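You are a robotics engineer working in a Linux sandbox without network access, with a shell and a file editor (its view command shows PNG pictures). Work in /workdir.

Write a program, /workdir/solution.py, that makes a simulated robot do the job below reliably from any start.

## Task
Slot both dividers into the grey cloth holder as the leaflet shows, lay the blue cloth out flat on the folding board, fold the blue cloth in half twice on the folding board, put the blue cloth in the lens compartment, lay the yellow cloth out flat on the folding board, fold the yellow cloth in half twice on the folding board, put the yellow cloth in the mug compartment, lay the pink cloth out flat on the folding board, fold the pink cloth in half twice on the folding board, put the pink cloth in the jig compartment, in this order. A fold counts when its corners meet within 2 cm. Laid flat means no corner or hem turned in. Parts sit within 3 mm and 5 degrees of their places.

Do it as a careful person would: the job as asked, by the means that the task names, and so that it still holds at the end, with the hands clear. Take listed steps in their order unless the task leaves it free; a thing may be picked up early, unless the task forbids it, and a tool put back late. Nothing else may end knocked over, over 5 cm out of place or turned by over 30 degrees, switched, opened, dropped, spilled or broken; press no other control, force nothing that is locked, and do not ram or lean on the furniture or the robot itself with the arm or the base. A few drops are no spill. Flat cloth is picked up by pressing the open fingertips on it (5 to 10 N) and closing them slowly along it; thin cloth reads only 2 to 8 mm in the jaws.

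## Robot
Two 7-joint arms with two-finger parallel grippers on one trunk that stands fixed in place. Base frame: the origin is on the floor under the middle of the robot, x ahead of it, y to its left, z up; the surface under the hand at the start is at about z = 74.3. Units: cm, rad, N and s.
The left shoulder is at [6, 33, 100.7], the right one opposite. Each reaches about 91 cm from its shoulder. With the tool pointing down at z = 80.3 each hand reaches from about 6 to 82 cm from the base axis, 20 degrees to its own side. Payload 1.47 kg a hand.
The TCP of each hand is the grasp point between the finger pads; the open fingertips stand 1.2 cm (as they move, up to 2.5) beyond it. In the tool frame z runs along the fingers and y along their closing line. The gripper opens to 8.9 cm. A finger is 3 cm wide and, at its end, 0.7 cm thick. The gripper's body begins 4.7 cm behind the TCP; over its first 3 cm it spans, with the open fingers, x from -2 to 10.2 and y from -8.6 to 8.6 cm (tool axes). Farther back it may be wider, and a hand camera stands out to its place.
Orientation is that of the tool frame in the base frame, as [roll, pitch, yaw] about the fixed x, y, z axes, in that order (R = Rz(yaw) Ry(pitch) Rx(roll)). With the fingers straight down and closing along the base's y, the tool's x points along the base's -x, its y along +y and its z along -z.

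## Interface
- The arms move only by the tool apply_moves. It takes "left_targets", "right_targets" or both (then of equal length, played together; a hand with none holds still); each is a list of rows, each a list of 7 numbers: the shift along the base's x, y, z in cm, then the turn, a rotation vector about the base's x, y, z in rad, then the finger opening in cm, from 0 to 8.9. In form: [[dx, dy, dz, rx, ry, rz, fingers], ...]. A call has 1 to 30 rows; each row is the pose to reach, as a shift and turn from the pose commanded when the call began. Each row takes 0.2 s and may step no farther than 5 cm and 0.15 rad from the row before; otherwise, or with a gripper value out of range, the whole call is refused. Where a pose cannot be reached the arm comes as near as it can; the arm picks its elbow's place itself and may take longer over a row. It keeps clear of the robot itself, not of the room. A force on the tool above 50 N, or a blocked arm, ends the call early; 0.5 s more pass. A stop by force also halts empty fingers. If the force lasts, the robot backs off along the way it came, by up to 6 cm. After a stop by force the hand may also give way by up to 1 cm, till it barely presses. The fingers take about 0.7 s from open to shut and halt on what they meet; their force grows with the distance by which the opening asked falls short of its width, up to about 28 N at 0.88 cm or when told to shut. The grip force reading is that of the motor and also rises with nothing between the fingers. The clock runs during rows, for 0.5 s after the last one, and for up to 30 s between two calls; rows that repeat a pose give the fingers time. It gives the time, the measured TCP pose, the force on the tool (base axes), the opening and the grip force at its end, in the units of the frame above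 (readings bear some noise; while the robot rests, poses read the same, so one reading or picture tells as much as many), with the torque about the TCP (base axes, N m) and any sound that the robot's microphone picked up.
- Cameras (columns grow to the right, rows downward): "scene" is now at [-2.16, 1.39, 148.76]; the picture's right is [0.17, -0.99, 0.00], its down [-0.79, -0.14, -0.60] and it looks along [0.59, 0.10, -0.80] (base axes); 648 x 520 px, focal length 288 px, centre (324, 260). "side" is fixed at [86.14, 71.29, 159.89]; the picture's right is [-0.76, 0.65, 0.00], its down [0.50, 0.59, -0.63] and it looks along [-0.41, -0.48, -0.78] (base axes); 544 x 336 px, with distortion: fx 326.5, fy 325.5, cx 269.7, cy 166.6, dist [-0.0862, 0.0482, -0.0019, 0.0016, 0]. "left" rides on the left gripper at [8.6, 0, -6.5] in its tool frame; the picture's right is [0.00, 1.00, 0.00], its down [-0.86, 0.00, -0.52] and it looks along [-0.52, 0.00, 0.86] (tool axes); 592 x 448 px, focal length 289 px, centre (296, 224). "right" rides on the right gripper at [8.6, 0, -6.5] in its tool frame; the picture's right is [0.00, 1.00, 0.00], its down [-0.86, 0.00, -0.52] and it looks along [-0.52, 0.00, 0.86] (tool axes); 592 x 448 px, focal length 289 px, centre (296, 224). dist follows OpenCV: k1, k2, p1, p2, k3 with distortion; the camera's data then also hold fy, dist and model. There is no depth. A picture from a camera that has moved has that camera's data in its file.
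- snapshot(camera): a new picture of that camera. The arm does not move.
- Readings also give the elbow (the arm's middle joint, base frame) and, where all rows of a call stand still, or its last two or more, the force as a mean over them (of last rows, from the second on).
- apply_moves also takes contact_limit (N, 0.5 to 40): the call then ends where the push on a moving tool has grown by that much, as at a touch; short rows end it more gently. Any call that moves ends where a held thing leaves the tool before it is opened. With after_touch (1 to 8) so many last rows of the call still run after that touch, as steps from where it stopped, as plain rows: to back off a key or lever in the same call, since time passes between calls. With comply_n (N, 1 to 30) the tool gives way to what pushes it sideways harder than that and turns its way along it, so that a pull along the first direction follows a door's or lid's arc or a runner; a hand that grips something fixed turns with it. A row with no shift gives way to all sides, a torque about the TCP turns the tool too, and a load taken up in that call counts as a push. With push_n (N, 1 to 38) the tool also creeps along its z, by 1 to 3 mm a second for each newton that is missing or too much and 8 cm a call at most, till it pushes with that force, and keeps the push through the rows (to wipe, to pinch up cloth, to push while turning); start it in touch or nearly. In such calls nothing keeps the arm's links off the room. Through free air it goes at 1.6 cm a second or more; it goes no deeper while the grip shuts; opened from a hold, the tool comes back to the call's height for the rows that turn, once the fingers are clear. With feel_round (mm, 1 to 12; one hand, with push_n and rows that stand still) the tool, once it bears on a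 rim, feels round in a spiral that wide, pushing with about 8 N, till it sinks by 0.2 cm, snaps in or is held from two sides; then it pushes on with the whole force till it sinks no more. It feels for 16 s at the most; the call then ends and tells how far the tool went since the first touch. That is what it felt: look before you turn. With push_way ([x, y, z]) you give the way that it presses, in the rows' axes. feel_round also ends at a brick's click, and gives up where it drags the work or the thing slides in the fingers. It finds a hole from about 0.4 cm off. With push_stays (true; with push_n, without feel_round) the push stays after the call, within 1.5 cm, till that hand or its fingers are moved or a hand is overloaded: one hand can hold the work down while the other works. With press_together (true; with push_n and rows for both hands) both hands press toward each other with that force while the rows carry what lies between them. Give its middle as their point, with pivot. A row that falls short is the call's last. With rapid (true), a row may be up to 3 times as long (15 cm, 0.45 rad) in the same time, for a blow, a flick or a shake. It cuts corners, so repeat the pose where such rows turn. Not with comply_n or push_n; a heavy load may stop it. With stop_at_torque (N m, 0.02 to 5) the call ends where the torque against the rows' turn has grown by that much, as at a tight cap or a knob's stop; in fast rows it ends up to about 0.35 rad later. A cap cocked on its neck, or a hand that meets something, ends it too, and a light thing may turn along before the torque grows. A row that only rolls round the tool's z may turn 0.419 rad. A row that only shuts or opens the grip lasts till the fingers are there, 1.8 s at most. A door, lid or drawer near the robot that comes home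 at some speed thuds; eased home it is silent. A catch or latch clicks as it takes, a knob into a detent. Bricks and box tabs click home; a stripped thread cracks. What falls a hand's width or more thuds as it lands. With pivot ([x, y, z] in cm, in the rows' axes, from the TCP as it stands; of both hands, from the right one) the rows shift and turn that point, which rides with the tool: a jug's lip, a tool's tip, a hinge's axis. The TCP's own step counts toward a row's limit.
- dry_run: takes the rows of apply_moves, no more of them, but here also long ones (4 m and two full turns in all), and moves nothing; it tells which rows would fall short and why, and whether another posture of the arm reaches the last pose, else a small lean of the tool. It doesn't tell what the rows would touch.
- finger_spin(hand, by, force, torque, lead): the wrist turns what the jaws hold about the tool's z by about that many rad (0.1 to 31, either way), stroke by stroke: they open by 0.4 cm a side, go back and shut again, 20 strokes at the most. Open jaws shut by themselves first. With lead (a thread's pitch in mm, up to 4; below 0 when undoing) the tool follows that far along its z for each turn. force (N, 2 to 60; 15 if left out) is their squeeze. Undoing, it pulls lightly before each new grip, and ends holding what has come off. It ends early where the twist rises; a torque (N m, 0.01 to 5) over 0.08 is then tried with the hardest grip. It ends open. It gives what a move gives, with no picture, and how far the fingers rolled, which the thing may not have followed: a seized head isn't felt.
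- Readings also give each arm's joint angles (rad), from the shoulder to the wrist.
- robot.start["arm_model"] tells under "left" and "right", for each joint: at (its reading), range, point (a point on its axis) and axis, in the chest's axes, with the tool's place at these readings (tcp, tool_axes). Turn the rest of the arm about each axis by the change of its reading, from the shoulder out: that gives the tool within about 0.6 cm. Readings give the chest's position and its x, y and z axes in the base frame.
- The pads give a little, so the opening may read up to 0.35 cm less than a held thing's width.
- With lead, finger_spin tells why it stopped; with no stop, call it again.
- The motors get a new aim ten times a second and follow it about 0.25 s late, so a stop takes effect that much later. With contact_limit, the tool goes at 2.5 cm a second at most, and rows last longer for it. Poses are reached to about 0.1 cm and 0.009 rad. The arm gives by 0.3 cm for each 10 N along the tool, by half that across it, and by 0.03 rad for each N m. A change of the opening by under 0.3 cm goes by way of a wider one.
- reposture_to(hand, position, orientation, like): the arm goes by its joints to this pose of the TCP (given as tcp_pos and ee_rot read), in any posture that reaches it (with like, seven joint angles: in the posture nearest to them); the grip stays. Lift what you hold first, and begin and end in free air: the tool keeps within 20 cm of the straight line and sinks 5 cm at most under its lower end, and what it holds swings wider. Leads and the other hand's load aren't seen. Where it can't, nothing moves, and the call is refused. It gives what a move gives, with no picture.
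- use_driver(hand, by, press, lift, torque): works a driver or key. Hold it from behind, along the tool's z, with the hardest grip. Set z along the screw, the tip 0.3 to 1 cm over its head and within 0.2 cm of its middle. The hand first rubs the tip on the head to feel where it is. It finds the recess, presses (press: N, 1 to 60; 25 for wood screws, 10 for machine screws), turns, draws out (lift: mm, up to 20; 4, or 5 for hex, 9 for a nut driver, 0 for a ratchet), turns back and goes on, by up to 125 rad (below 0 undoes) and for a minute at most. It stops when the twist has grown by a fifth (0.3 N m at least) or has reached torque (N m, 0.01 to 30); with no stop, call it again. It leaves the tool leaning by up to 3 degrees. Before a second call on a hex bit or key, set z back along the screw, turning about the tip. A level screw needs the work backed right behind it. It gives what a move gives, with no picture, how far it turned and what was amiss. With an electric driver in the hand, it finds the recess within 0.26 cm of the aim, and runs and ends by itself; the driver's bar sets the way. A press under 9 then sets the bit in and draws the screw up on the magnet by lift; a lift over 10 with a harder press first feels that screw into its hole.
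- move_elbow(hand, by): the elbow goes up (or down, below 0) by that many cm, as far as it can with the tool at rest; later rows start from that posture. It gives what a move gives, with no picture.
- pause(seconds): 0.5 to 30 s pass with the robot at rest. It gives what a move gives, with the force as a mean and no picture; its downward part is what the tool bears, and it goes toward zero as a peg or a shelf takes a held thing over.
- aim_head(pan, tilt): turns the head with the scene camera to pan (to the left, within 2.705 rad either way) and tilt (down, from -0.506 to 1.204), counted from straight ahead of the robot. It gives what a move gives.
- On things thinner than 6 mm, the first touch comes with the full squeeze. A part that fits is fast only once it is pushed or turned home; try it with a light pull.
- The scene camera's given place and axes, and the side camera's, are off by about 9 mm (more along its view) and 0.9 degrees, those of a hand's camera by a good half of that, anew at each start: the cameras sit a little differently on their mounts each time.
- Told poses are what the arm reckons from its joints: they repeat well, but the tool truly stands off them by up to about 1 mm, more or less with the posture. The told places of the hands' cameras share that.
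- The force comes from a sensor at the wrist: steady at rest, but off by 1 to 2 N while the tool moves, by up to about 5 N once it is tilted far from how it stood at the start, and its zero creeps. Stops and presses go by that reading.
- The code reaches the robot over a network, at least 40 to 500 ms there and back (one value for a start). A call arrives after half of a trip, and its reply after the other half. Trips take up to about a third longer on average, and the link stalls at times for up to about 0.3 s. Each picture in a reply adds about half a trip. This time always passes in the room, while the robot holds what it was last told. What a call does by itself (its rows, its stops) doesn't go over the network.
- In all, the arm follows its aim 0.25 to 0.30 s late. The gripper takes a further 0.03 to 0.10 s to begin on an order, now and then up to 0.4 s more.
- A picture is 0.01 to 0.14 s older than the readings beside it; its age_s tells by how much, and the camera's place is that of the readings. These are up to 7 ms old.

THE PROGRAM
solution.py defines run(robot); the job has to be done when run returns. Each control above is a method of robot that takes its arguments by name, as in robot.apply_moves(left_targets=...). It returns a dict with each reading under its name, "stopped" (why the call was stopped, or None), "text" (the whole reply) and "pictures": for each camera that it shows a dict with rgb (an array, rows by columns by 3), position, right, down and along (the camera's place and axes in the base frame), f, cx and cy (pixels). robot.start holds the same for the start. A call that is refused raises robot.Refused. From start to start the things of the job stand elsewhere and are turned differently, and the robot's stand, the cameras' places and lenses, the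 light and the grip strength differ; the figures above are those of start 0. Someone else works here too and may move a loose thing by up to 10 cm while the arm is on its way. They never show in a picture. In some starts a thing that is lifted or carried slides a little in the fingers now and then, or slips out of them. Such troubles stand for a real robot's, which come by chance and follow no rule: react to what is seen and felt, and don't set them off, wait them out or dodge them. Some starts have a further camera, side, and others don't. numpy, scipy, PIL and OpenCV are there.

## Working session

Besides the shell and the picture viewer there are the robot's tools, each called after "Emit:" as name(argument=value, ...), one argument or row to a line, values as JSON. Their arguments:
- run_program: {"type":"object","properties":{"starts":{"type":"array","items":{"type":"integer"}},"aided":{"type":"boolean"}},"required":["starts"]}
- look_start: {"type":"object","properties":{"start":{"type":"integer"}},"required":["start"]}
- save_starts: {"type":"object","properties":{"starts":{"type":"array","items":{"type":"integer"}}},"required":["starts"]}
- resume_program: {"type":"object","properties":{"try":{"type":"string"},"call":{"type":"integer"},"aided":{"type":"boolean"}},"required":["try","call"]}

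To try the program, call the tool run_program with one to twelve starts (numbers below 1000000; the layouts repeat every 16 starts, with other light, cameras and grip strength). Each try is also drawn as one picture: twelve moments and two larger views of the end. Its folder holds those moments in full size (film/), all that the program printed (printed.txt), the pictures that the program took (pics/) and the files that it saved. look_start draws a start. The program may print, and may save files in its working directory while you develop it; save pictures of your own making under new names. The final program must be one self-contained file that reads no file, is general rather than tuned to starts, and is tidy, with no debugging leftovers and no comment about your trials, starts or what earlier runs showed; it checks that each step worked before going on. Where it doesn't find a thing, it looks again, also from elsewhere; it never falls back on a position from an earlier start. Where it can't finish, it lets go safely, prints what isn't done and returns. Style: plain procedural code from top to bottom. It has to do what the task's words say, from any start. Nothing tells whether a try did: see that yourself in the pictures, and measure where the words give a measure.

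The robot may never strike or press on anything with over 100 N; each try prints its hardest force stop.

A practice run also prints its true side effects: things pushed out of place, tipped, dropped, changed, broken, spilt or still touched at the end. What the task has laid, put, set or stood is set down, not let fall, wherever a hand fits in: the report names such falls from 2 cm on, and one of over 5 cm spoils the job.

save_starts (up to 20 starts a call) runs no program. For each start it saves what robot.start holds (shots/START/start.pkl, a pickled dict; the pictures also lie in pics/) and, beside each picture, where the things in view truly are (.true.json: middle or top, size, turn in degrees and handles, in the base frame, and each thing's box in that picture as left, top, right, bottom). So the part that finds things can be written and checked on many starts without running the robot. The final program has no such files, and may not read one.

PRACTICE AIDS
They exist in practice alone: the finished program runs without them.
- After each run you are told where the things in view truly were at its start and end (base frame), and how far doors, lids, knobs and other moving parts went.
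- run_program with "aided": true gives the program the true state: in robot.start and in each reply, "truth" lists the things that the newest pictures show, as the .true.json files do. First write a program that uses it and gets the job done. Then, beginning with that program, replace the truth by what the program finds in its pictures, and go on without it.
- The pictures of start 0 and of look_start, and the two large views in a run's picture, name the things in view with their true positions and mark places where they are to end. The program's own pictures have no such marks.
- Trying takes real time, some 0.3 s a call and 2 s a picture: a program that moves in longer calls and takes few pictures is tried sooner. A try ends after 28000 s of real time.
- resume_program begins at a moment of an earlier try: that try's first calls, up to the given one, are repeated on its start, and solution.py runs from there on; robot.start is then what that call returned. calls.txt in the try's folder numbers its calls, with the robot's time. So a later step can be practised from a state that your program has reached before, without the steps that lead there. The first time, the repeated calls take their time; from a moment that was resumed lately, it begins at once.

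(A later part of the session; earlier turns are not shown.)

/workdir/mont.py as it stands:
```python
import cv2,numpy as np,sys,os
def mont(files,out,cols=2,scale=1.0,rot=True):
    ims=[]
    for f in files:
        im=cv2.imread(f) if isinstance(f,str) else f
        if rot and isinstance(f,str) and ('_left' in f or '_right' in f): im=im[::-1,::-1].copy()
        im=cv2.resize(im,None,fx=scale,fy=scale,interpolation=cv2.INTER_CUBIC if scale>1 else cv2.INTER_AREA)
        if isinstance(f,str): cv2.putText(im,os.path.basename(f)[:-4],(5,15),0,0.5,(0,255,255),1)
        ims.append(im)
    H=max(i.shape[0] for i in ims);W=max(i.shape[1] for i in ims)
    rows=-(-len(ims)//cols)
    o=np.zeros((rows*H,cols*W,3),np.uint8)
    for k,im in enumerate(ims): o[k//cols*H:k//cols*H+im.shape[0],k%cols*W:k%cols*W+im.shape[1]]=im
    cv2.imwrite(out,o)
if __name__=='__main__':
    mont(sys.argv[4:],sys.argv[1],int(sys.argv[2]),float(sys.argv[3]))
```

Emit:
run_program(
  starts=[0],
  aided=true,
)

```text
start 0: the program crashed; ended at 23 s after 17 calls; force stops 0; side effects: cl lens cloth is still touched; picture: runs/003_start0/film.png
truly, at the start (base frame, cm): green divider middle [69.0, 13.5, 76.6], turned -90.0 degrees; orange divider middle [73.0, 13.5, 76.6], turned -90.0 degrees; blue cloth middle [42.8, 45.5, 75.4], its own corners [[47.9, 37.5, 75.8], [54.5, 53.0, 74.2], [35.3, 55.5, 74.1], [33.3, 38.0, 74.4]], 47% lying open; folding board top [50.0, 13.5, 74.3], turned 90.0 degrees; lens compartment top [43.9, -14.9, 74.4], turned 90.0 degrees; yellow cloth middle [54.8, 43.5, 75.5], its own corners [[49.5, 34.4, 74.1], [58.7, 34.6, 74.1], [60.0, 50.8, 74.1], [49.6, 49.2, 74.1]], 31% lying open; mug compartment top [43.9, -32.1, 74.4], turned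 90.0 degrees; pink cloth middle [71.1, 47.4, 75.2], its own corners [[81.6, 38.5, 74.7], [78.9, 58.6, 74.1], [64.4, 56.0, 74.1], [61.1, 38.3, 74.1]], 51% lying open; jig compartment top [61.1, -14.9, 74.4], turned 90.0 degrees
truly, at the end (base frame, cm): green divider middle [69.0, 13.5, 76.6], turned -90.0 degrees; orange divider middle [73.0, 13.5, 76.6], turned -90.0 degrees; blue cloth middle [45.7, 39.3, 103.9], its own corners [[45.3, 38.8, 89.2], [46.6, 45.6, 99.8], [45.1, 44.1, 107.4], [43.6, 32.4, 95.1]], 15% lying open; folding board top [50.0, 13.5, 74.3], turned 90.0 degrees; lens compartment top [43.9, -14.9, 74.4], turned 90.0 degrees; yellow cloth middle [54.8, 43.6, 75.5], its own corners [[49.6, 34.4, 74.1], [58.7, 34.6, 74.1], [60.0, 50.8, 74.1], [49.6, 49.2, 74.1]], 31% lying open; mug compartment top [43.9, -32.1, 74.4], turned 90.0 degrees; pink cloth middle [71.1, 47.4, 75.2], its own corners [[81.6, 38.5, 74.7], [78.9, 58.6, 74.1], [64.4, 56.0, 74.1], [61.1, 38.3, 74.1]], 51% lying open; jig compartment top [61.1, -14.9, 74.4], turned 90.0 degrees
0 (left hand): the force on the tool changed by as much as was asked; the commanded pose now lies on the row's line, as far along as the tool got | l tip=[37.29, 52.99, 74.34] F=[0.3, 0.2, 1.7] o=2.95 g=0.2 | r tip=[45.2, -9.02, 96.02] F=[0.2, -0.5, 0.0] o=8.88 g=0.1 ["stopped in row 10 (left hand): the force on the tool changed by as much as was asked; the commanded pose now lies on the row's line, as far along as the tool got"]
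[close] t=16.0 real=12.1 stop=None | l tip=[37.26, 52.95, 74.31] F=[0.6, -1.7, 7.7] o=0.52 g=3.9 | r tip=[45.19, -9.03, 96.03] F=[0.6, -0.3, 0.1] o=8.88 g=0.0 
[lift] t=17.4 real=2.4 stop=None | l tip=[37.05, 53.32, 79.69] F=[0.0, 0.1, 0.1] o=0.15 g=28.0 | r tip=[45.2, -9.01, 96.02] F=[0.2, 0.2, 0.3] o=8.88 g=0.0 
[lift] t=21.1 real=5.5 stop=None | l tip=[41.96, 42.02, 115.04] F=[0.1, 0.0, -0.4] o=0.15 g=28.7 | r tip=[45.2, -9.03, 96.02] F=[0.3, -0.1, -0.1] o=8.88 g=0.1 
   TRUTH blue cloth {'centre': [44.2, 41.6, 103.9], 'top_z': 115.9, 'own_corners': [[45.1, 40.4, 89.1], [43.3, 47.9, 99.9], [43.5, 46.3, 107.4], [41.6, 36.4, 94.5]], 'lies_open': 0.15}
[over] t=22.5 real=1.9 stop=None | l tip=[43.97, 39.8, 115.05] F=[-0.1, -0.4, -0.3] o=0.15 g=27.5 | r tip=[45.18, -9.09, 96.05] F=[0.4, -0.2, 0.0] o=8.88 g=0.0 ['right hand out of reach, approached as far as the arm can: row 1 (row 1: joint 2, 7 at its end (1 is at the shoulder); short by 1.2 cm and 0.035 rad)']
   TRUTH blue cloth {'centre': [45.7, 40.0, 103.9], 'top_z': 115.9, 'own_corners': [[45.5, 39.9, 89.1], [45.9, 46.3, 100.2], [46.2, 44.5, 107.7], [41.9, 35.8, 94.5]], 'lies_open': 0.13}
Traceback (most recent call last):
  File "solution.py", line 94, in run
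    path("lay", left=[([62, 10, 107], R, 0), ([40, 24, 77], R, 0)], step=2)
    ~~~~^^^^^^^^^^^^^^^^^^^^^^^^^^^^^^^^^^^^^^^^^^^^^^^^^^^^^^^^^^^^^^^^^^^
  File "solution.py", line 54, in path
    return call(tag, **{h + "_targets": np.array(rows[h]).tolist() for h in ways}, **opts)
  File "solution.py", line 25, in call
    r = S["robot"].apply_moves(**kw); S["r"] = r
Refused: the rows must be a list of 1 to 30 entries
```

```bash
cd /workdir; R=$(ls -d runs/* | tail -1); cat $R/printed.txt; python3 mont.py view/a.png 3 0.8 $(ls $R/pics/*.png | tail -n +6)
```

```text
   TRUTH blue cloth {'centre': [42.8, 45.5, 75.4], 'top_z': 80.4, 'own_corners': [[47.9, 37.5, 75.8], [54.5, 53.0, 74.2], [35.3, 55.5, 74.1], [33.3, 38.0, 74.4]], 'lies_open': 0.47}
[above] t=3.5 real=1.4 stop=None | l tip=[37.71, 50.17, 82.01] F=[0.1, 0.1, 0.0] o=3.88 g=0.0 | r tip=[45.19, -8.99, 96.01] F=[0.7, -0.2, 0.5] o=8.88 g=0.1 ['right hand out of reach, approached as far as the arm can: row 11 (row 11: joint 2, 7 at its end (1 is at the shoulder); short by 0.7 cm and 0.122 rad)']
[down] t=8.0 real=4.5 stop=stopped in row 10 (left hand): the force on the tool changed by as much as was asked; the commanded pose now lies on the row's line, as far along as the tool got | l tip=[37.29, 52.99, 74.34] F=[0.3, 0.2, 1.7] o=2.95 g=0.2 | r tip=[45.2, -9.02, 96.02] F=[0.2, -0.5, 0.0] o=8.88 g=0.1 ["stopped in row 10 (left hand): the force on the tool changed by as much as was asked; the commanded pose now lies on the row's line, as far along as the tool got"]
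[close] t=16.0 real=12.1 stop=None | l tip=[37.26, 52.95, 74.31] F=[0.6, -1.7, 7.7] o=0.52 g=3.9 | r tip=[45.19, -9.03, 96.03] F=[0.6, -0.3, 0.1] o=8.88 g=0.0 
[lift] t=17.4 real=2.4 stop=None | l tip=[37.05, 53.32, 79.69] F=[0.0, 0.1, 0.1] o=0.15 g=28.0 | r tip=[45.2, -9.01, 96.02] F=[0.2, 0.2, 0.3] o=8.88 g=0.0 
[lift] t=21.1 real=5.5 stop=None | l tip=[41.96, 42.02, 115.04] F=[0.1, 0.0, -0.4] o=0.15 g=28.7 | r tip=[45.2, -9.03, 96.02] F=[0.3, -0.1, -0.1] o=8.88 g=0.1 
   TRUTH blue cloth {'centre': [44.2, 41.6, 103.9], 'top_z': 115.9, 'own_corners': [[45.1, 40.4, 89.1], [43.3, 47.9, 99.9], [43.5, 46.3, 107.4], [41.6, 36.4, 94.5]], 'lies_open': 0.15}
[over] t=22.5 real=1.9 stop=None | l tip=[43.97, 39.8, 115.05] F=[-0.1, -0.4, -0.3] o=0.15 g=27.5 | r tip=[45.18, -9.09, 96.05] F=[0.4, -0.2, 0.0] o=8.88 g=0.0 ['right hand out of reach, approached as far as the arm can: row 1 (row 1: joint 2, 7 at its end (1 is at the shoulder); short by 1.2 cm and 0.035 rad)']
   TRUTH blue cloth {'centre': [45.7, 40.0, 103.9], 'top_z': 115.9, 'own_corners': [[45.5, 39.9, 89.1], [45.9, 46.3, 100.2], [46.2, 44.5, 107.7], [41.9, 35.8, 94.5]], 'lies_open': 0.13}
Traceback (most recent call last):
  File "solution.py", line 94, in run
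    path("lay", left=[([62, 10, 107], R, 0), ([40, 24, 77], R, 0)], step=2)
    ~~~~^^^^^^^^^^^^^^^^^^^^^^^^^^^^^^^^^^^^^^^^^^^^^^^^^^^^^^^^^^^^^^^^^^^
  File "solution.py", line 54, in path
    return call(tag, **{h + "_targets": np.array(rows[h]).tolist() for h in ways}, **opts)
  File "solution.py", line 25, in call
    r = S["robot"].apply_moves(**kw); S["r"] = r
Refused: the rows must be a list of 1 to 30 entries
```

View /workdir/view/a.png

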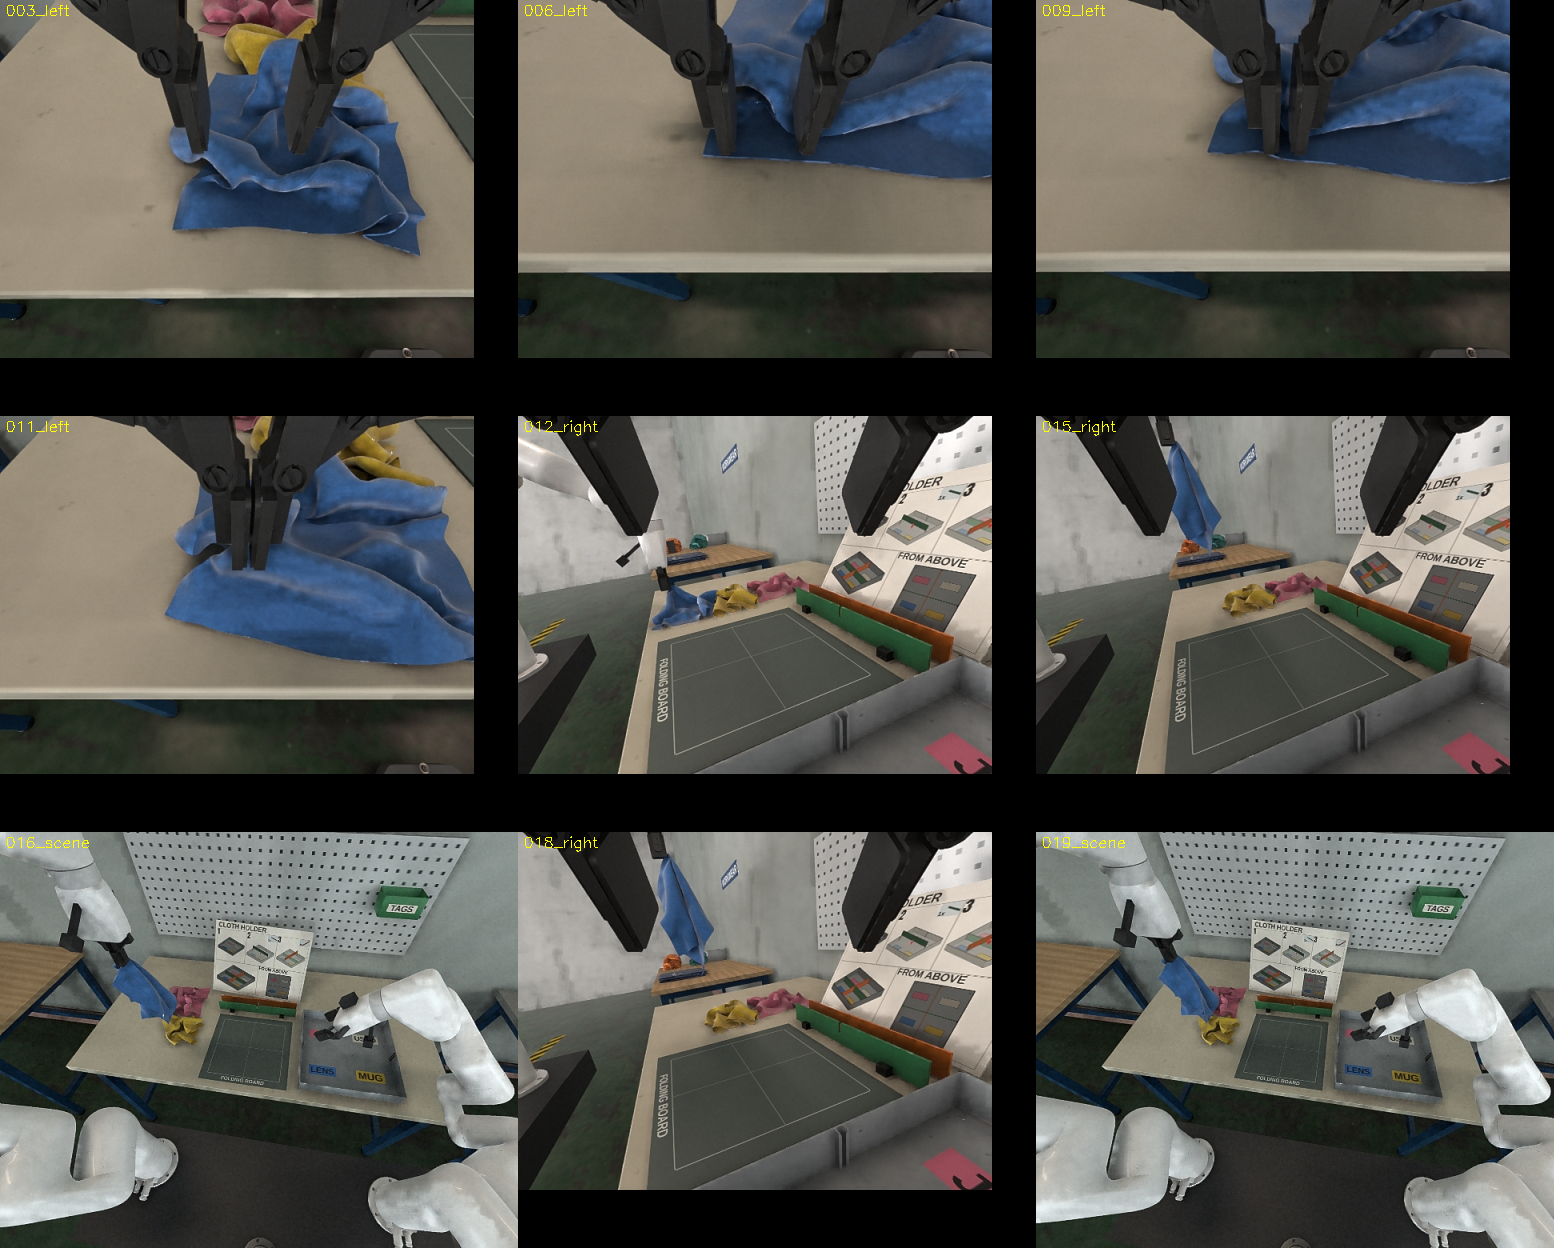

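```bash
cd /workdir; cat > exp/base.py <<'E'
import numpy as np, time, cv2, pickle
from scipy.spatial.transform import Rotation as Rot

HANDS = ("left", "right")
DOWN = np.diag([1.0, -1.0, -1.0])
TIP = 2.45
S = {}
def rotation(q):
    return Rot.from_rotvec([q[5], -q[4], 0]).as_matrix() @ Rot.from_euler("z", q[3]).as_matrix() @ DOWN
def note(r):
    S["r"] = r
    for h in HANDS:
        R = Rot.from_euler("xyz", r[h + "_ee_rot"]).as_matrix()
        z = R[:, 2]
        lean = z[:2] / max(np.hypot(*z[:2]), 1e-9) * np.arctan2(np.hypot(*z[:2]), -z[2])
        x = Rot.from_rotvec([-lean[1], lean[0], 0]).apply(R[:, 0])
        if h in S:
            near, g = S[h][3], S[h][6]
        else:
            j = r[h + "_joint angles"]
            near = (j[6] - j[0] - j[2]) * (1 if h == "left" else -1)
            g = 0 if r[h + "_grasp_force"] > 10 else min(8.9, r[h + "_opening"])
        yaw = near + (np.arctan2(x[1], x[0]) - near + np.pi) % (2 * np.pi) - np.pi
        S[h] = np.array([*(np.array(r[h + "_tcp_pos"]) + z * TIP), yaw, *lean, g])
def init(robot):
    S["robot"] = robot; note(robot.start)
def brief(tag, r, t, hands=HANDS):
    s = f"[{tag}] t={r['time']} real={time.time()-t:.1f}"
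    for h in hands:
        s += f" | {h[0]} {np.round(S[h][:6],2).tolist()} F={r[h+'_wrist_force']} o={r[h+'_opening']} g={r[h+'_grasp_force']}"
        if S.get("joints"): s += f" T={r[h+'_ft_torque']} j={np.round(r[h+'_joint angles'],2).tolist()}"
    extra = [l[:150] for l in r["text"].split("\n") if not l.startswith(("time", "left_", "right_", "chest", "head pan", "left joints", "right joints"))]
    print(s, extra if extra else "")
def call(tag="", **kw):
    t = time.time()
    r = S["robot"].apply_moves(**kw); note(r)
    brief(tag, r, t, [h for h in HANDS if h + "_targets" in kw])
    return r
def P(h, xy=None, z=None, yaw=None, lean=None, g=None, d=None):
    q = S[h].copy() if isinstance(h, str) else np.array(h, float)
    if xy is not None: q[:len(xy)] = xy
    if z is not None: q[2] = z
    if yaw is not None: q[3] = yaw
    if lean is not None: q[4:6] = lean
    if g is not None: q[6] = g
    if d is not None: q[:len(d)] += d
    return q
def go(tag="", step=4.4, turn=0.135, hold=0, opts={}, **ways):
    ways = {h: np.vstack([S[h], np.atleast_2d(w)]) for h, w in ways.items()}
    pts = {h: [] for h in ways}
    for i in range(len(next(iter(ways.values()))) - 1):
        n = 1
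        for h, w in ways.items():
            d = w[i + 1] - w[i]
            n = max(n, int(np.ceil(np.linalg.norm(d[:3]) / step)), int(np.ceil(np.linalg.norm(d[3:6]) / turn)))
        for h, w in ways.items():
            pts[h] += [w[i] + (w[i + 1] - w[i]) * k / n for k in range(1, n + 1)]
    for h in ways: pts[h] += [pts[h][-1]] * hold
    N = len(pts[h])
    for a in range(0, N, 30):
        rows = {}
        for h in ways:
            R0 = rotation(S[h]); p0 = S[h][:3] - TIP * R0[:, 2]
            rows[h + "_targets"] = [[*map(float, [*(q[:3] - TIP * rotation(q)[:, 2] - p0), *Rot.from_matrix(rotation(q) @ R0.T).as_rotvec(), np.clip(q[6], 0, 8.9)])] for q in pts[h][a:a + 30]]
            S[h][6] = pts[h][a:a + 30][-1][6]
        r = call(tag, **rows, **opts)
        if r["stopped"]: break
    return r
def snap(cam):
    r = S["robot"].snapshot(camera=cam)
    S["truth"] = r.get("truth")
    return r["pictures"][cam]
def truth(name):
    T = S.get("truth") or S["r"].get("truth")
    T = T["things"] if isinstance(T, dict) else T
    for t in T:
        if t["name"] == name: return t
def show(name):
    t = truth(name)
    print("   TRUTH", name, None if t is None else {k: t[k] for k in t if k not in ("name", "box", "corners")})
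def grip(tag, n, opts={}, hold=0, **w):
    rows = {}
    for h, g in w.items():
        g0 = S[h][6]
        rows[h + "_targets"] = [[0] * 6 + [float(g0 + (g - g0) * min(k / n, 1))] for k in range(1, n + 1 + hold)]
        S[h][6] = g
    return call(tag, **rows, **opts)
E
cat > exp/e2.py <<'E'
def run(robot):
    init(robot); S["joints"] = 0
    snap("scene"); show("pink cloth")
    c = np.array(truth("pink cloth")["own_corners"][2])
    go("start", left=[50, 35, 95, 1.57, 0, 0, 3], right=[45, -20, 95, -1.57, 0, 0, 8.9])
    tests = [([2.0, -1.5], 1.57, 3.0, "push"), ([2.0, -1.5], 1.57, 2.0, "pos"), ([0.5, -1.5], 1.57, 3.0, "pos"), ([1.0, -1.0], 0.785, 3.0, "pos"), ([1.5, -1.5], 2.36, 2.0, "pos")]
    for off, yaw, w, mode in tests:
        print("TEST", off, yaw, w, mode)
        p = c[:2] + off
        go("above", left=[*p, 76, yaw, 0, 0, w])
        go("down", left=[*p, 73.5, yaw, 0, 0, w], opts=dict(contact_limit=3), step=0.5)
        snap("left")
        if mode == "push":
            grip("close", 6, opts=dict(push_n=7), left=0)
        else:
            go("press", left=P("left", d=[0, 0, -0.2]), hold=2)
            grip("close", 6, left=0, hold=3)
        snap("left"); show("pink cloth")
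        go("lift", left=P("left", d=[2, -2, 6]), step=2)
        snap("left"); show("pink cloth")
        go("back", left=[P("left", xy=p + [-1, 1], z=76), P("left", xy=p + [-1, 1], z=74.6)], step=2)
        grip("open", 3, left=3, hold=1)
        go("up", left=P("left", z=82))
        snap("left"); show("pink cloth")
        c = np.array(truth("pink cloth")["own_corners"][2])
E
cat > last.sh <<'E'
#!/bin/bash
# usage: last.sh cols scale skip
cd /workdir; R=$(ls -d runs/* | tail -1); echo $R; cat $R/printed.txt | cut -c1-330; python3 mont.py view/a.png ${1:-3} ${2:-0.8} $(ls $R/pics/*.png | grep -v '/000_' | tail -n +${3:-1}); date
E
chmod +x last.sh; cat exp/base.py exp/e2.py > solution.py
```

```text
(no output)
```

Emit:
run_program(
  starts=[4],
  aided=true,
)

```text
start 4: the program crashed; ended at 15 s after 5 calls; force stops 0; side effects: none; picture: runs/004_start4/film.png
truly, at the start (base frame, cm): green divider middle [64.0, -6.5, 76.6], turned -90.0 degrees; orange divider middle [67.9, -6.8, 76.6], turned -90.0 degrees; blue cloth middle [35.3, 20.9, 75.2], its own corners [[38.3, 11.7, 74.1], [44.9, 29.6, 76.2], [28.0, 30.6, 74.1], [25.9, 11.8, 74.3]], 50% lying open; folding board top [45.0, -6.5, 74.3], turned 90.0 degrees; lens compartment top [38.9, -34.9, 74.4], turned 90.0 degrees; yellow cloth middle [49.8, 23.5, 75.5], its own corners [[44.6, 14.4, 74.1], [53.7, 14.6, 74.1], [55.0, 30.8, 74.1], [44.6, 29.2, 74.1]], 31% lying open; mug compartment top [38.9, -52.1, 74.4], turned 90.0 degrees; pink cloth middle [69.0, 25.9, 74.1], its own corners [[83.0, 12.9, 74.1], [82.2, 38.8, 74.2], [55.9, 38.3, 74.1], [56.7, 12.6, 74.2]], 100% lying open; jig compartment top [56.1, -34.9, 74.4], turned 90.0 degrees; leaflet middle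 [82.6, -12.2, 87.3], turned -94.0 degrees
truly, at the end (base frame, cm): green divider middle [64.0, -6.5, 76.6], turned -90.0 degrees; orange divider middle [67.9, -6.8, 76.6], turned -90.0 degrees; blue cloth middle [35.3, 20.9, 75.2], its own corners [[38.3, 11.7, 74.1], [44.9, 29.6, 76.2], [28.0, 30.6, 74.1], [25.9, 11.8, 74.3]], 50% lying open; folding board top [45.0, -6.5, 74.3], turned 90.0 degrees; lens compartment top [38.9, -34.9, 74.4], turned 90.0 degrees; yellow cloth middle [49.8, 23.5, 75.5], its own corners [[44.6, 14.4, 74.1], [53.7, 14.6, 74.1], [55.0, 30.8, 74.1], [44.6, 29.2, 74.1]], 31% lying open; mug compartment top [38.9, -52.1, 74.4], turned 90.0 degrees; pink cloth middle [69.0, 25.9, 74.1], its own corners [[83.0, 12.9, 74.1], [82.2, 38.8, 74.2], [55.9, 38.3, 74.1], [56.7, 12.6, 74.2]], 100% lying open; jig compartment top [56.1, -34.9, 74.4], turned 90.0 degrees; leaflet middle [82.6, -12.2, 87.3], turned -94.0 degrees
   TRUTH pink cloth {'centre': [69.0, 25.9, 74.1], 'top_z': 75.2, 'own_corners': [[83.0, 12.9, 74.1], [82.2, 38.8, 74.2], [55.9, 38.3, 74.1], [56.7, 12.6, 74.2]], 'lies_open': 1.0}
[start] t=6.8 real=3.5 | l [48.18, 31.72, 96.46, -5.38, -0.0, -0.0] F=[0.1, 0.3, -0.3] o=3.88 g=0.1 | r [44.83, -19.22, 95.67, 5.39, -0.0, -0.0] F=[0.0, 0.1, -0.1] o=8.88 g=0.1 
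[start] t=9.0 real=1.2 | l [50.0, 35.04, 95.06, -4.72, -0.0, 0.01] F=[0.0, -0.1, 0.2] o=3.0 g=0.2 | r [44.96, -20.02, 95.01, 4.71, 0.0, -0.0] F=[0.0, 0.1, 0.0] o=8.88 g=0.1 
TEST [2.0, -1.5] 1.57 3.0 push
[above] t=15.2 real=2.8 | l [53.05, 35.7, 87.6, -2.28, -0.0, 0.02] F=[0.0, 0.2, -0.1] o=3.0 g=0.0 ['left hand out of reach, approached as far as the arm can: row 19 (row 19: joint 7 at its end (1 is at the shoulder); short by 0.4 cm and 0.105 rad)']
Traceback (most recent call last):
  File "solution.py", line 97, in run
    go("above", left=[*p, 76, yaw, 0, 0, w])
    ~~^^^^^^^^^^^^^^^^^^^^^^^^^^^^^^^^^^^^^^
  File "solution.py", line 66, in go
    r = call(tag, **rows, **opts)
  File "solution.py", line 36, in call
    r = S["robot"].apply_moves(**kw); note(r)
Refused: row 1 steps farther than a row can; nothing moved
```

```bash
cd /workdir; ./last.sh 4 0.65 2
```

```text
runs/004_start4
   TRUTH pink cloth {'centre': [69.0, 25.9, 74.1], 'top_z': 75.2, 'own_corners': [[83.0, 12.9, 74.1], [82.2, 38.8, 74.2], [55.9, 38.3, 74.1], [56.7, 12.6, 74.2]], 'lies_open': 1.0}
[start] t=6.8 real=3.5 | l [48.18, 31.72, 96.46, -5.38, -0.0, -0.0] F=[0.1, 0.3, -0.3] o=3.88 g=0.1 | r [44.83, -19.22, 95.67, 5.39, -0.0, -0.0] F=[0.0, 0.1, -0.1] o=8.88 g=0.1 
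[start] t=9.0 real=1.2 | l [50.0, 35.04, 95.06, -4.72, -0.0, 0.01] F=[0.0, -0.1, 0.2] o=3.0 g=0.2 | r [44.96, -20.02, 95.01, 4.71, 0.0, -0.0] F=[0.0, 0.1, 0.0] o=8.88 g=0.1 
TEST [2.0, -1.5] 1.57 3.0 push
[above] t=15.2 real=2.8 | l [53.05, 35.7, 87.6, -2.28, -0.0, 0.02] F=[0.0, 0.2, -0.1] o=3.0 g=0.0 ['left hand out of reach, approached as far as the arm can: row 19 (row 19: joint 7 at its end (1 is at the shoulder); short by 0.4 cm and 0.105 rad)']
Traceback (most recent call last):
  File "solution.py", line 97, in run
    go("above", left=[*p, 76, yaw, 0, 0, w])
    ~~^^^^^^^^^^^^^^^^^^^^^^^^^^^^^^^^^^^^^^
  File "solution.py", line 66, in go
    r = call(tag, **rows, **opts)
  File "solution.py", line 36, in call
    r = S["robot"].apply_moves(**kw); note(r)
Refused: row 1 steps farther than a row can; nothing moved
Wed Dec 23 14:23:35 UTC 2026Traceback (most recent call last):
  File "/workdir/mont.py", line 16, in <module>
    mont(sys.argv[4:],sys.argv[1],int(sys.argv[2]),float(sys.argv[3]))
    ~~~~^^^^^^^^^^^^^^^^^^^^^^^^^^^^^^^^^^^^^^^^^^^^^^^^^^^^^^^^^^^^^^
  File "/workdir/mont.py", line 10, in mont
    H=max(i.shape[0] for i in ims);W=max(i.shape[1] for i in ims)
ValueError: max() iterable argument is empty
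```

View /workdir/view/a.png

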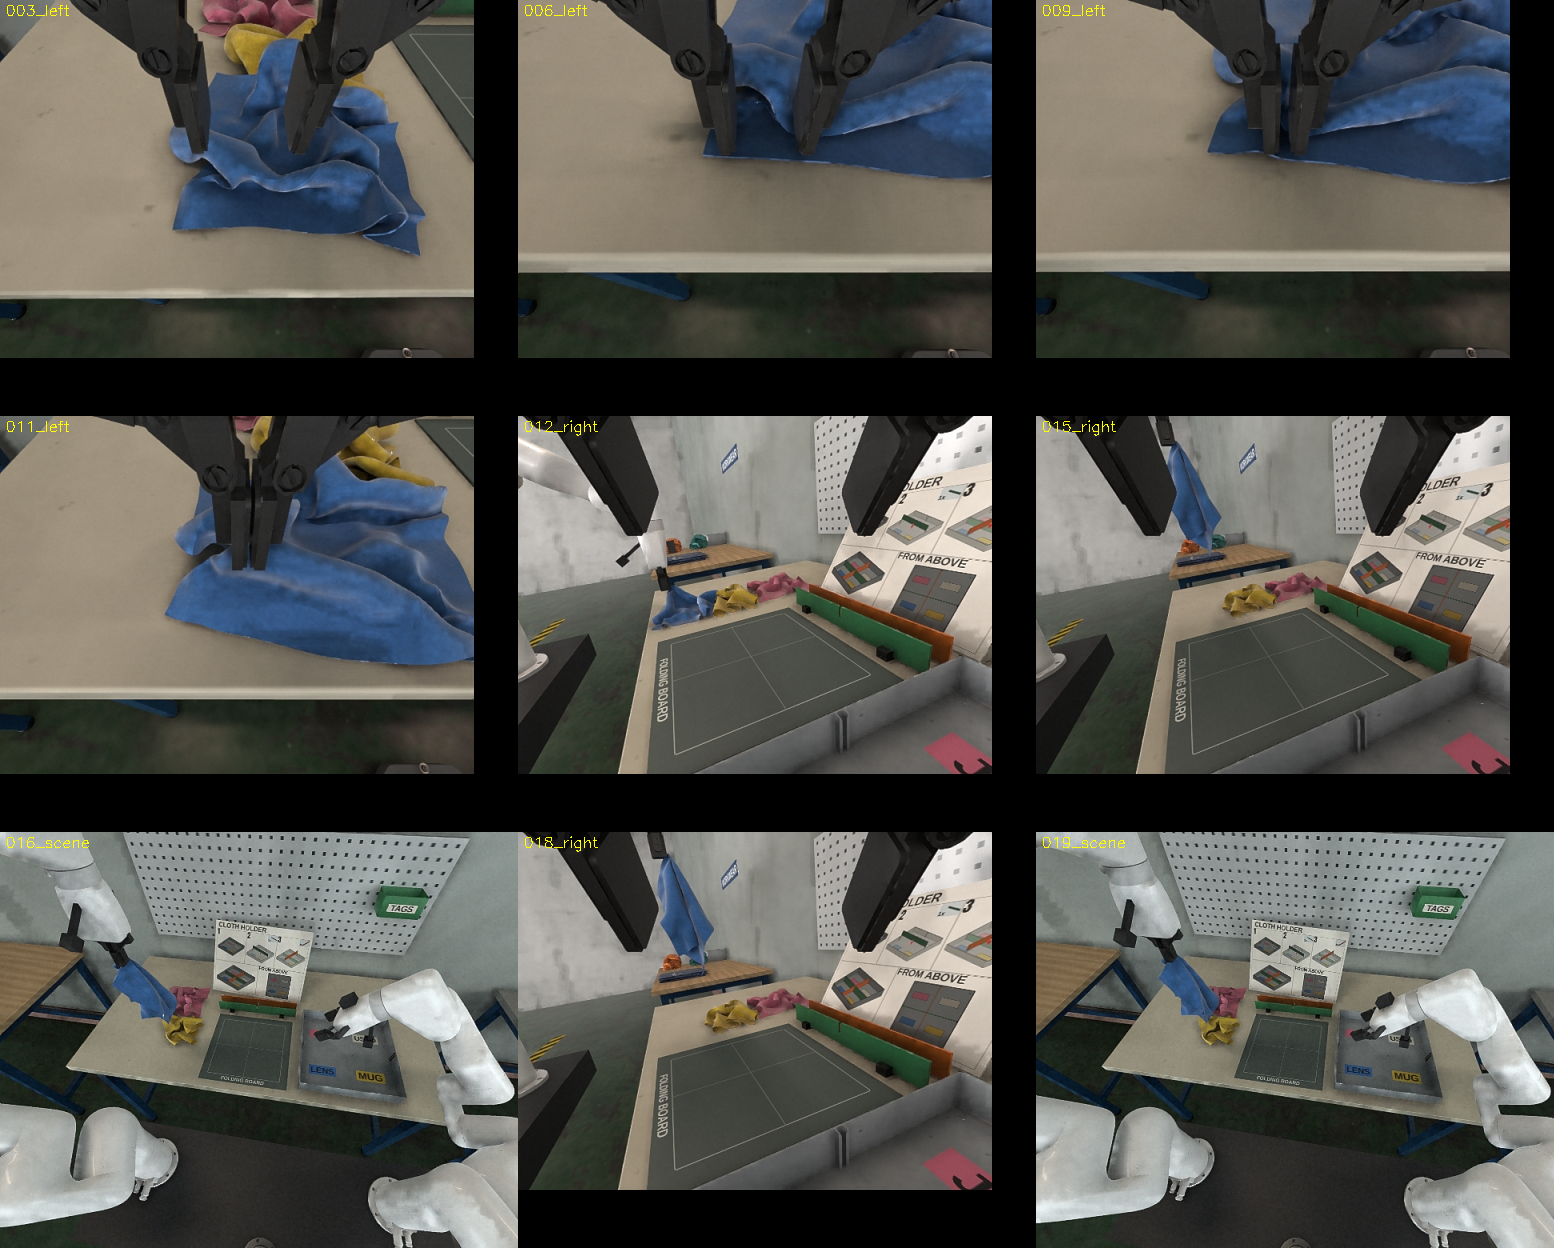

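```bash
cd /workdir; python3 - <<'E'
s=open('exp/base.py').read()
a=s.index("        if h in S:\n"); b=s.index("        yaw = near")
s=s[:a]+'''        side = 1 if h == "left" else -1
        p = r[h + "_tcp_pos"]
        near = np.arctan2(p[1] - 33 * side, p[0] - 6) + side * r[h + "_joint angles"][6]
        g = S[h][6] if h in S else 0 if r[h + "_grasp_force"] > 10 else min(8.9, r[h + "_opening"])
'''+s[b:]
s=s.replace('''        if r["stopped"]: break''','''        if r["stopped"] or "out of reach" in r["text"]: break''')
s=s.replace("S = {}\n","S = {}\ndef print(*a):\n    with open('log.txt', 'a') as f: f.write(' '.join(map(str, a)) + '\\n')\n")
open('exp/base.py','w').write(s)
E
cat > last.sh <<'E'
#!/bin/bash
# usage: last.sh cols scale skip
cd /workdir; R=$(ls -d runs/* | tail -1); echo $R; cat $(find $R -name log.txt) | cut -c1-330; rm -f view/a.png; python3 mont.py view/a.png ${1:-3} ${2:-0.8} $(ls $R/pics/*.png | grep -v '/000_' | tail -n +${3:-1}); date
E
cat exp/base.py exp/e2.py > solution.py
```

```text
(no output)
```

Emit:
run_program(
  starts=[4],
  aided=true,
)

```text
start 4: the program ran to its end; ended at 87 s after 62 calls; force stops 0; side effects: none; picture: runs/005_start4/film.png
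truly, at the start (base frame, cm): green divider middle [64.0, -6.5, 76.6], turned -90.0 degrees; orange divider middle [67.9, -6.8, 76.6], turned -90.0 degrees; blue cloth middle [35.3, 20.9, 75.2], its own corners [[38.3, 11.7, 74.1], [44.9, 29.6, 76.2], [28.0, 30.6, 74.1], [25.9, 11.8, 74.3]], 50% lying open; folding board top [45.0, -6.5, 74.3], turned 90.0 degrees; lens compartment top [38.9, -34.9, 74.4], turned 90.0 degrees; yellow cloth middle [49.8, 23.5, 75.5], its own corners [[44.6, 14.4, 74.1], [53.7, 14.6, 74.1], [55.0, 30.8, 74.1], [44.6, 29.2, 74.1]], 31% lying open; mug compartment top [38.9, -52.1, 74.4], turned 90.0 degrees; pink cloth middle [69.0, 25.9, 74.1], its own corners [[83.0, 12.9, 74.1], [82.2, 38.8, 74.2], [55.9, 38.3, 74.1], [56.7, 12.6, 74.2]], 100% lying open; jig compartment top [56.1, -34.9, 74.4], turned 90.0 degrees; leaflet middle [82.6, -12.2, 87.3], turned -94.0 degrees
truly, at the end (base frame, cm): green divider middle [64.0, -6.5, 76.6], turned -90.0 degrees; orange divider middle [67.9, -6.8, 76.6], turned -90.0 degrees; blue cloth middle [35.3, 20.9, 75.2], its own corners [[38.3, 11.7, 74.1], [44.9, 29.6, 76.2], [28.0, 30.6, 74.1], [25.9, 11.8, 74.3]], 50% lying open; folding board top [45.0, -6.5, 74.3], turned 90.0 degrees; lens compartment top [38.9, -34.9, 74.4], turned 90.0 degrees; yellow cloth middle [49.5, 24.1, 75.5], its own corners [[44.6, 14.4, 74.1], [53.7, 14.6, 74.1], [54.3, 32.1, 74.1], [44.4, 29.1, 74.1]], 32% lying open; mug compartment top [38.9, -52.1, 74.4], turned 90.0 degrees; pink cloth middle [66.1, 30.2, 74.2], its own corners [[81.1, 18.7, 74.1], [77.3, 44.5, 74.2], [51.5, 40.8, 74.4], [56.6, 15.7, 74.2]], 99% lying open; jig compartment top [56.1, -34.9, 74.4], turned 90.0 degrees; leaflet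 middle [82.6, -12.2, 87.3], turned -94.0 degrees
```

```bash
cd /workdir; ./last.sh 4 0.65 2
```

```text
runs/005_start4
   TRUTH pink cloth {'centre': [69.0, 25.9, 74.1], 'top_z': 75.2, 'own_corners': [[83.0, 12.9, 74.1], [82.2, 38.8, 74.2], [55.9, 38.3, 74.1], [56.7, 12.6, 74.2]], 'lies_open': 1.0}
[start] t=7.3 real=3.7 | l [48.18, 31.71, 96.52, 0.9, -0.0, -0.0] F=[-0.1, 0.0, 0.1] o=3.8 g=0.1 | r [44.86, -19.21, 95.65, -0.9, 0.0, 0.0] F=[0.3, 0.0, -0.1] o=8.88 g=0.1 
[start] t=9.6 real=1.4 | l [50.03, 34.99, 94.97, 1.57, -0.0, 0.0] F=[0.0, 0.0, 0.1] o=3.04 g=0.2 | r [44.95, -20.03, 95.02, -1.57, 0.0, 0.0] F=[0.1, 0.1, 0.0] o=8.88 g=0.1 
TEST [2.0, -1.5] 1.57 3.0 push
[above] t=11.3 real=0.9 | l [57.82, 36.82, 75.96, 1.57, -0.0, 0.0] F=[-0.2, 0.1, -0.1] o=3.04 g=0.0 
[down] t=13.0 real=1.5 | l [57.89, 36.86, 74.28, 1.56, 0.01, 0.0] F=[-0.1, -0.1, 0.9] o=3.04 g=0.3 ["stopped in row 5 (left hand): the force on the tool changed by as much as was asked; the commanded pose now lies on the row's line, as far along as th"]
[close] t=16.4 real=4.3 | l [58.11, 36.8, 74.17, 1.56, 0.01, 0.0] F=[0.1, -0.4, 6.9] o=0.0 g=18.5 
   TRUTH pink cloth {'centre': [68.8, 26.5, 74.2], 'top_z': 75.6, 'own_corners': [[82.7, 13.5, 74.1], [81.4, 39.5, 74.2], [57.7, 38.2, 74.0], [56.4, 13.7, 74.2]], 'lies_open': 0.99}
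[lift] t=17.9 real=1.5 | l [59.86, 34.76, 79.76, 1.56, 0.0, 0.0] F=[0.0, -0.2, -0.3] o=0.0 g=19.0 
   TRUTH pink cloth {'centre': [68.8, 26.4, 74.1], 'top_z': 75.6, 'own_corners': [[82.7, 13.4, 74.1], [81.5, 39.5, 74.2], [55.7, 37.9, 74.1], [56.4, 13.6, 74.2]], 'lies_open': 1.0}
[back] t=19.5 real=0.8 | l [56.98, 37.89, 74.65, 1.56, -0.0, 0.0] F=[-0.1, 0.2, 0.0] o=0.0 g=18.6 
[open] t=21.5 real=1.5 | l [56.97, 37.89, 74.65, 1.56, -0.0, 0.0] F=[0.0, 0.0, 0.3] o=3.0 g=0.1 
[up] t=22.7 real=0.7 | l [56.98, 37.85, 81.95, 1.56, 0.0, -0.0] F=[-0.2, 0.0, 0.2] o=3.0 g=0.0 
   TRUTH pink cloth {'centre': [68.8, 26.4, 74.1], 'top_z': 75.6, 'own_corners': [[82.7, 13.4, 74.1], [81.5, 39.5, 74.2], [55.7, 37.9, 74.1], [56.4, 13.6, 74.2]], 'lies_open': 1.0}
TEST [2.0, -1.5] 1.57 2.0 pos
[above] t=23.8 real=0.6 | l [57.69, 36.4, 76.08, 1.57, 0.0, 0.0] F=[0.5, -0.1, 0.2] o=2.0 g=0.1 
[down] t=25.6 real=1.5 | l [57.75, 36.38, 74.3, 1.57, 0.0, 0.0] F=[0.1, 0.0, 1.1] o=2.0 g=0.1 ["stopped in row 6 (left hand): the force on the tool changed by as much as was asked; the commanded pose now lies on the row's line, as far along as th"]
[press] t=27.0 real=1.4 | l [57.74, 36.39, 74.28, 1.57, 0.01, 0.0] F=[0.6, -0.1, 3.2] o=2.0 g=0.1 
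[close] t=30.6 real=4.6 | l [57.74, 36.38, 74.21, 1.57, 0.01, -0.0] F=[0.2, -0.3, 3.3] o=0.0 g=19.1 
   TRUTH pink cloth {'centre': [68.4, 26.8, 74.2], 'top_z': 75.6, 'own_corners': [[82.6, 14.0, 74.1], [80.8, 40.0, 74.2], [56.6, 38.1, 74.1], [56.3, 13.8, 74.2]], 'lies_open': 0.97}
[lift] t=32.1 real=1.5 | l [59.67, 34.41, 80.04, 1.57, 0.0, -0.0] F=[0.1, 0.0, 0.1] o=0.0 g=18.7 
   TRUTH pink cloth {'centre': [68.4, 26.8, 74.1], 'top_z': 75.6, 'own_corners': [[82.6, 14.0, 74.1], [80.9, 40.0, 74.2], [55.2, 38.3, 74.1], [56.3, 13.7, 74.2]], 'lies_open': 0.99}
[back] t=33.7 real=1.0 | l [56.77, 37.36, 74.62, 1.57, 0.0, -0.0] F=[0.1, 0.2, 0.3] o=0.0 g=19.1 
[open] t=35.7 real=1.3 | l [56.76, 37.33, 74.61, 1.57, 0.0, -0.0] F=[0.2, 0.1, 0.1] o=3.0 g=0.2 
[up] t=36.9 real=0.9 | l [56.69, 37.4, 82.04, 1.57, 0.01, -0.0] F=[0.2, 0.1, 0.0] o=3.0 g=0.1 
   TRUTH pink cloth {'centre': [68.4, 26.8, 74.1], 'top_z': 75.6, 'own_corners': [[82.6, 14.0, 74.1], [80.9, 40.0, 74.2], [55.2, 38.3, 74.1], [56.3, 13.7, 74.2]], 'lies_open': 0.99}
TEST [0.5, -1.5] 1.57 3.0 pos
[above] t=38.0 real=0.5 | l [55.81, 36.8, 76.01, 1.57, -0.0, -0.0] F=[0.2, 0.3, 0.2] o=3.0 g=0.1 
[down] t=39.9 real=1.3 | l [55.69, 36.77, 74.25, 1.57, -0.0, -0.0] F=[0.3, -0.2, 1.0] o=3.0 g=0.4 ["stopped in row 6 (left hand): the force on the tool changed by as much as was asked; the commanded pose now lies on the row's line, as far along as th"]
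[press] t=41.2 real=1.4 | l [55.7, 36.78, 74.22, 1.57, 0.0, -0.0] F=[-0.4, -0.3, 3.6] o=3.0 g=0.4 
[close] t=45.0 real=4.9 | l [55.69, 36.78, 74.19, 1.57, -0.0, 0.01] F=[0.6, 0.7, 3.4] o=0.0 g=19.0 
   TRUTH pink cloth {'centre': [68.1, 27.0, 74.1], 'top_z': 75.4, 'own_corners': [[82.5, 14.5, 74.1], [80.5, 40.5, 74.2], [55.0, 38.5, 74.1], [56.3, 13.6, 74.2]], 'lies_open': 1.0}
[lift] t=46.5 real=1.3 | l [57.62, 34.75, 79.99, 1.57, -0.0, 0.01] F=[-0.1, 0.3, 0.1] o=0.0 g=19.0 
   TRUTH pink cloth {'centre': [68.1, 27.0, 74.1], 'top_z': 75.4, 'own_corners': [[82.5, 14.5, 74.1], [80.5, 40.5, 74.2], [54.5, 38.4, 74.1], [56.3, 13.6, 74.2]], 'lies_open': 1.0}
[back] t=48.0 real=0.9 | l [54.69, 37.86, 74.61, 1.57, -0.01, 0.0] F=[0.2, 0.2, 0.0] o=0.0 g=18.9 
[open] t=50.1 real=1.1 | l [54.71, 37.84, 74.64, 1.57, -0.01, 0.0] F=[0.0, 0.0, 0.0] o=3.0 g=0.1 
[up] t=51.1 real=0.6 | l [54.63, 37.78, 82.02, 1.57, -0.0, 0.0] F=[0.2, 0.1, 0.2] o=3.0 g=0.0 
   TRUTH pink cloth {'centre': [68.1, 27.0, 74.1], 'top_z': 75.4, 'own_corners': [[82.5, 14.5, 74.1], [80.5, 40.5, 74.2], [54.5, 38.4, 74.1], [56.3, 13.6, 74.2]], 'lies_open': 1.0}
TEST [1.0, -1.0] 0.785 3.0 pos
[above] t=53.1 real=0.7 | l [55.61, 37.41, 75.95, 0.78, -0.0, -0.0] F=[0.5, -0.1, 0.1] o=3.0 g=0.0 
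[down] t=54.9 real=1.4 | l [55.58, 37.43, 74.23, 0.79, -0.0, -0.0] F=[0.1, 0.3, 1.5] o=3.0 g=0.1 ["stopped in row 5 (left hand): the force on the tool changed by as much as was asked; the commanded pose now lies on the row's line, as far along as th"]
[press] t=56.2 real=1.3 | l [55.56, 37.44, 74.21, 0.79, 0.0, -0.01] F=[0.7, 0.2, 3.2] o=3.0 g=0.6 
[close] t=59.9 real=4.2 | l [55.58, 37.42, 74.19, 0.78, -0.0, -0.0] F=[0.0, -0.2, 3.7] o=0.2 g=22.8 
   TRUTH pink cloth {'centre': [67.3, 28.0, 74.1], 'top_z': 75.3, 'own_corners': [[82.0, 15.9, 74.1], [79.4, 41.8, 74.2], [55.7, 37.6, 74.1], [56.2, 14.0, 74.2]], 'lies_open': 1.0}
[lift] t=61.4 real=2.5 | l [57.51, 35.44, 80.0, 0.78, -0.0, -0.0] F=[0.1, 0.1, -0.4] o=0.2 g=22.9 
   TRUTH pink cloth {'centre': [67.5, 27.9, 74.6], 'top_z': 80.9, 'own_corners': [[82.0, 16.1, 74.1], [79.3, 42.0, 74.2], [57.7, 35.6, 79.9], [56.1, 14.0, 74.2]], 'lies_open': 0.95}
[back] t=63.2 real=2.9 | l [54.54, 38.42, 74.68, 0.79, 0.0, 0.0] F=[-0.2, -0.2, 0.3] o=0.2 g=23.1 
[open] t=69.8 real=6.5 | l [54.53, 38.41, 74.66, 0.79, -0.0, 0.0] F=[0.1, 0.2, 0.2] o=3.0 g=0.0 
[up] t=70.8 real=1.3 | l [54.45, 38.39, 81.91, 0.79, 0.0, -0.0] F=[0.4, 0.1, -0.1] o=3.0 g=0.0 
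   TRUTH pink cloth {'centre': [66.7, 29.6, 74.2], 'top_z': 75.2, 'own_corners': [[81.6, 17.9, 74.1], [78.2, 43.8, 74.2], [52.8, 39.8, 74.1], [56.6, 15.2, 74.2]], 'lies_open': 1.0}
TEST [1.5, -1.5] 2.36 2.0 pos
[above] t=74.0 real=1.1 | l [54.31, 38.33, 76.02, 2.36, 0.0, -0.0] F=[0.0, 0.2, 0.2] o=2.0 g=0.0 
[down] t=75.8 real=1.3 | l [54.4, 38.3, 74.29, 2.36, 0.0, -0.0] F=[0.2, 0.0, 0.9] o=2.0 g=0.0 ["stopped in row 6 (left hand): the force on the tool changed by as much as was asked; the commanded pose now lies on the row's line, as far along as th"]
[press] t=77.1 real=1.2 | l [54.38, 38.29, 74.27, 2.36, 0.0, -0.0] F=[0.6, -0.1, 3.2] o=2.0 g=0.1 
[close] t=80.7 real=4.1 | l [54.4, 38.31, 74.22, 2.36, 0.0, 0.0] F=[0.1, -0.2, 3.2] o=0.04 g=22.1 
   TRUTH pink cloth {'centre': [66.7, 29.6, 74.2], 'top_z': 75.4, 'own_corners': [[81.6, 18.1, 74.1], [77.9, 43.9, 74.2], [52.5, 40.0, 74.5], [56.5, 15.2, 74.2]], 'lies_open': 0.99}
[lift] t=82.2 real=1.9 | l [56.29, 36.27, 80.1, 2.36, -0.0, 0.0] F=[0.2, 0.1, -0.4] o=0.04 g=22.7 
   TRUTH pink cloth {'centre': [66.7, 29.5, 74.5], 'top_z': 80.4, 'own_corners': [[81.6, 18.1, 74.1], [77.9, 43.9, 74.2], [54.5, 38.0, 80.4], [56.6, 15.2, 74.2]], 'lies_open': 0.95}
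[back] t=83.8 real=2.0 | l [53.36, 39.32, 74.55, 2.36, -0.0, 0.0] F=[0.0, 0.1, 0.1] o=0.04 g=22.4 
[open] t=86.0 real=1.6 | l [53.36, 39.31, 74.54, 2.36, -0.0, 0.0] F=[0.1, 0.0, -0.1] o=3.0 g=0.1 
[up] t=87.0 real=0.5 | l [53.27, 39.32, 81.98, 2.36, -0.0, 0.0] F=[-0.1, 0.3, -0.3] o=3.0 g=0.0 
   TRUTH pink cloth {'centre': [66.1, 30.2, 74.2], 'top_z': 75.6, 'own_corners': [[81.1, 18.7, 74.1], [77.3, 44.5, 74.2], [51.5, 40.8, 74.4], [56.6, 15.7, 74.2]], 'lies_open': 0.99}
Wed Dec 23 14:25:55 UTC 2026
```

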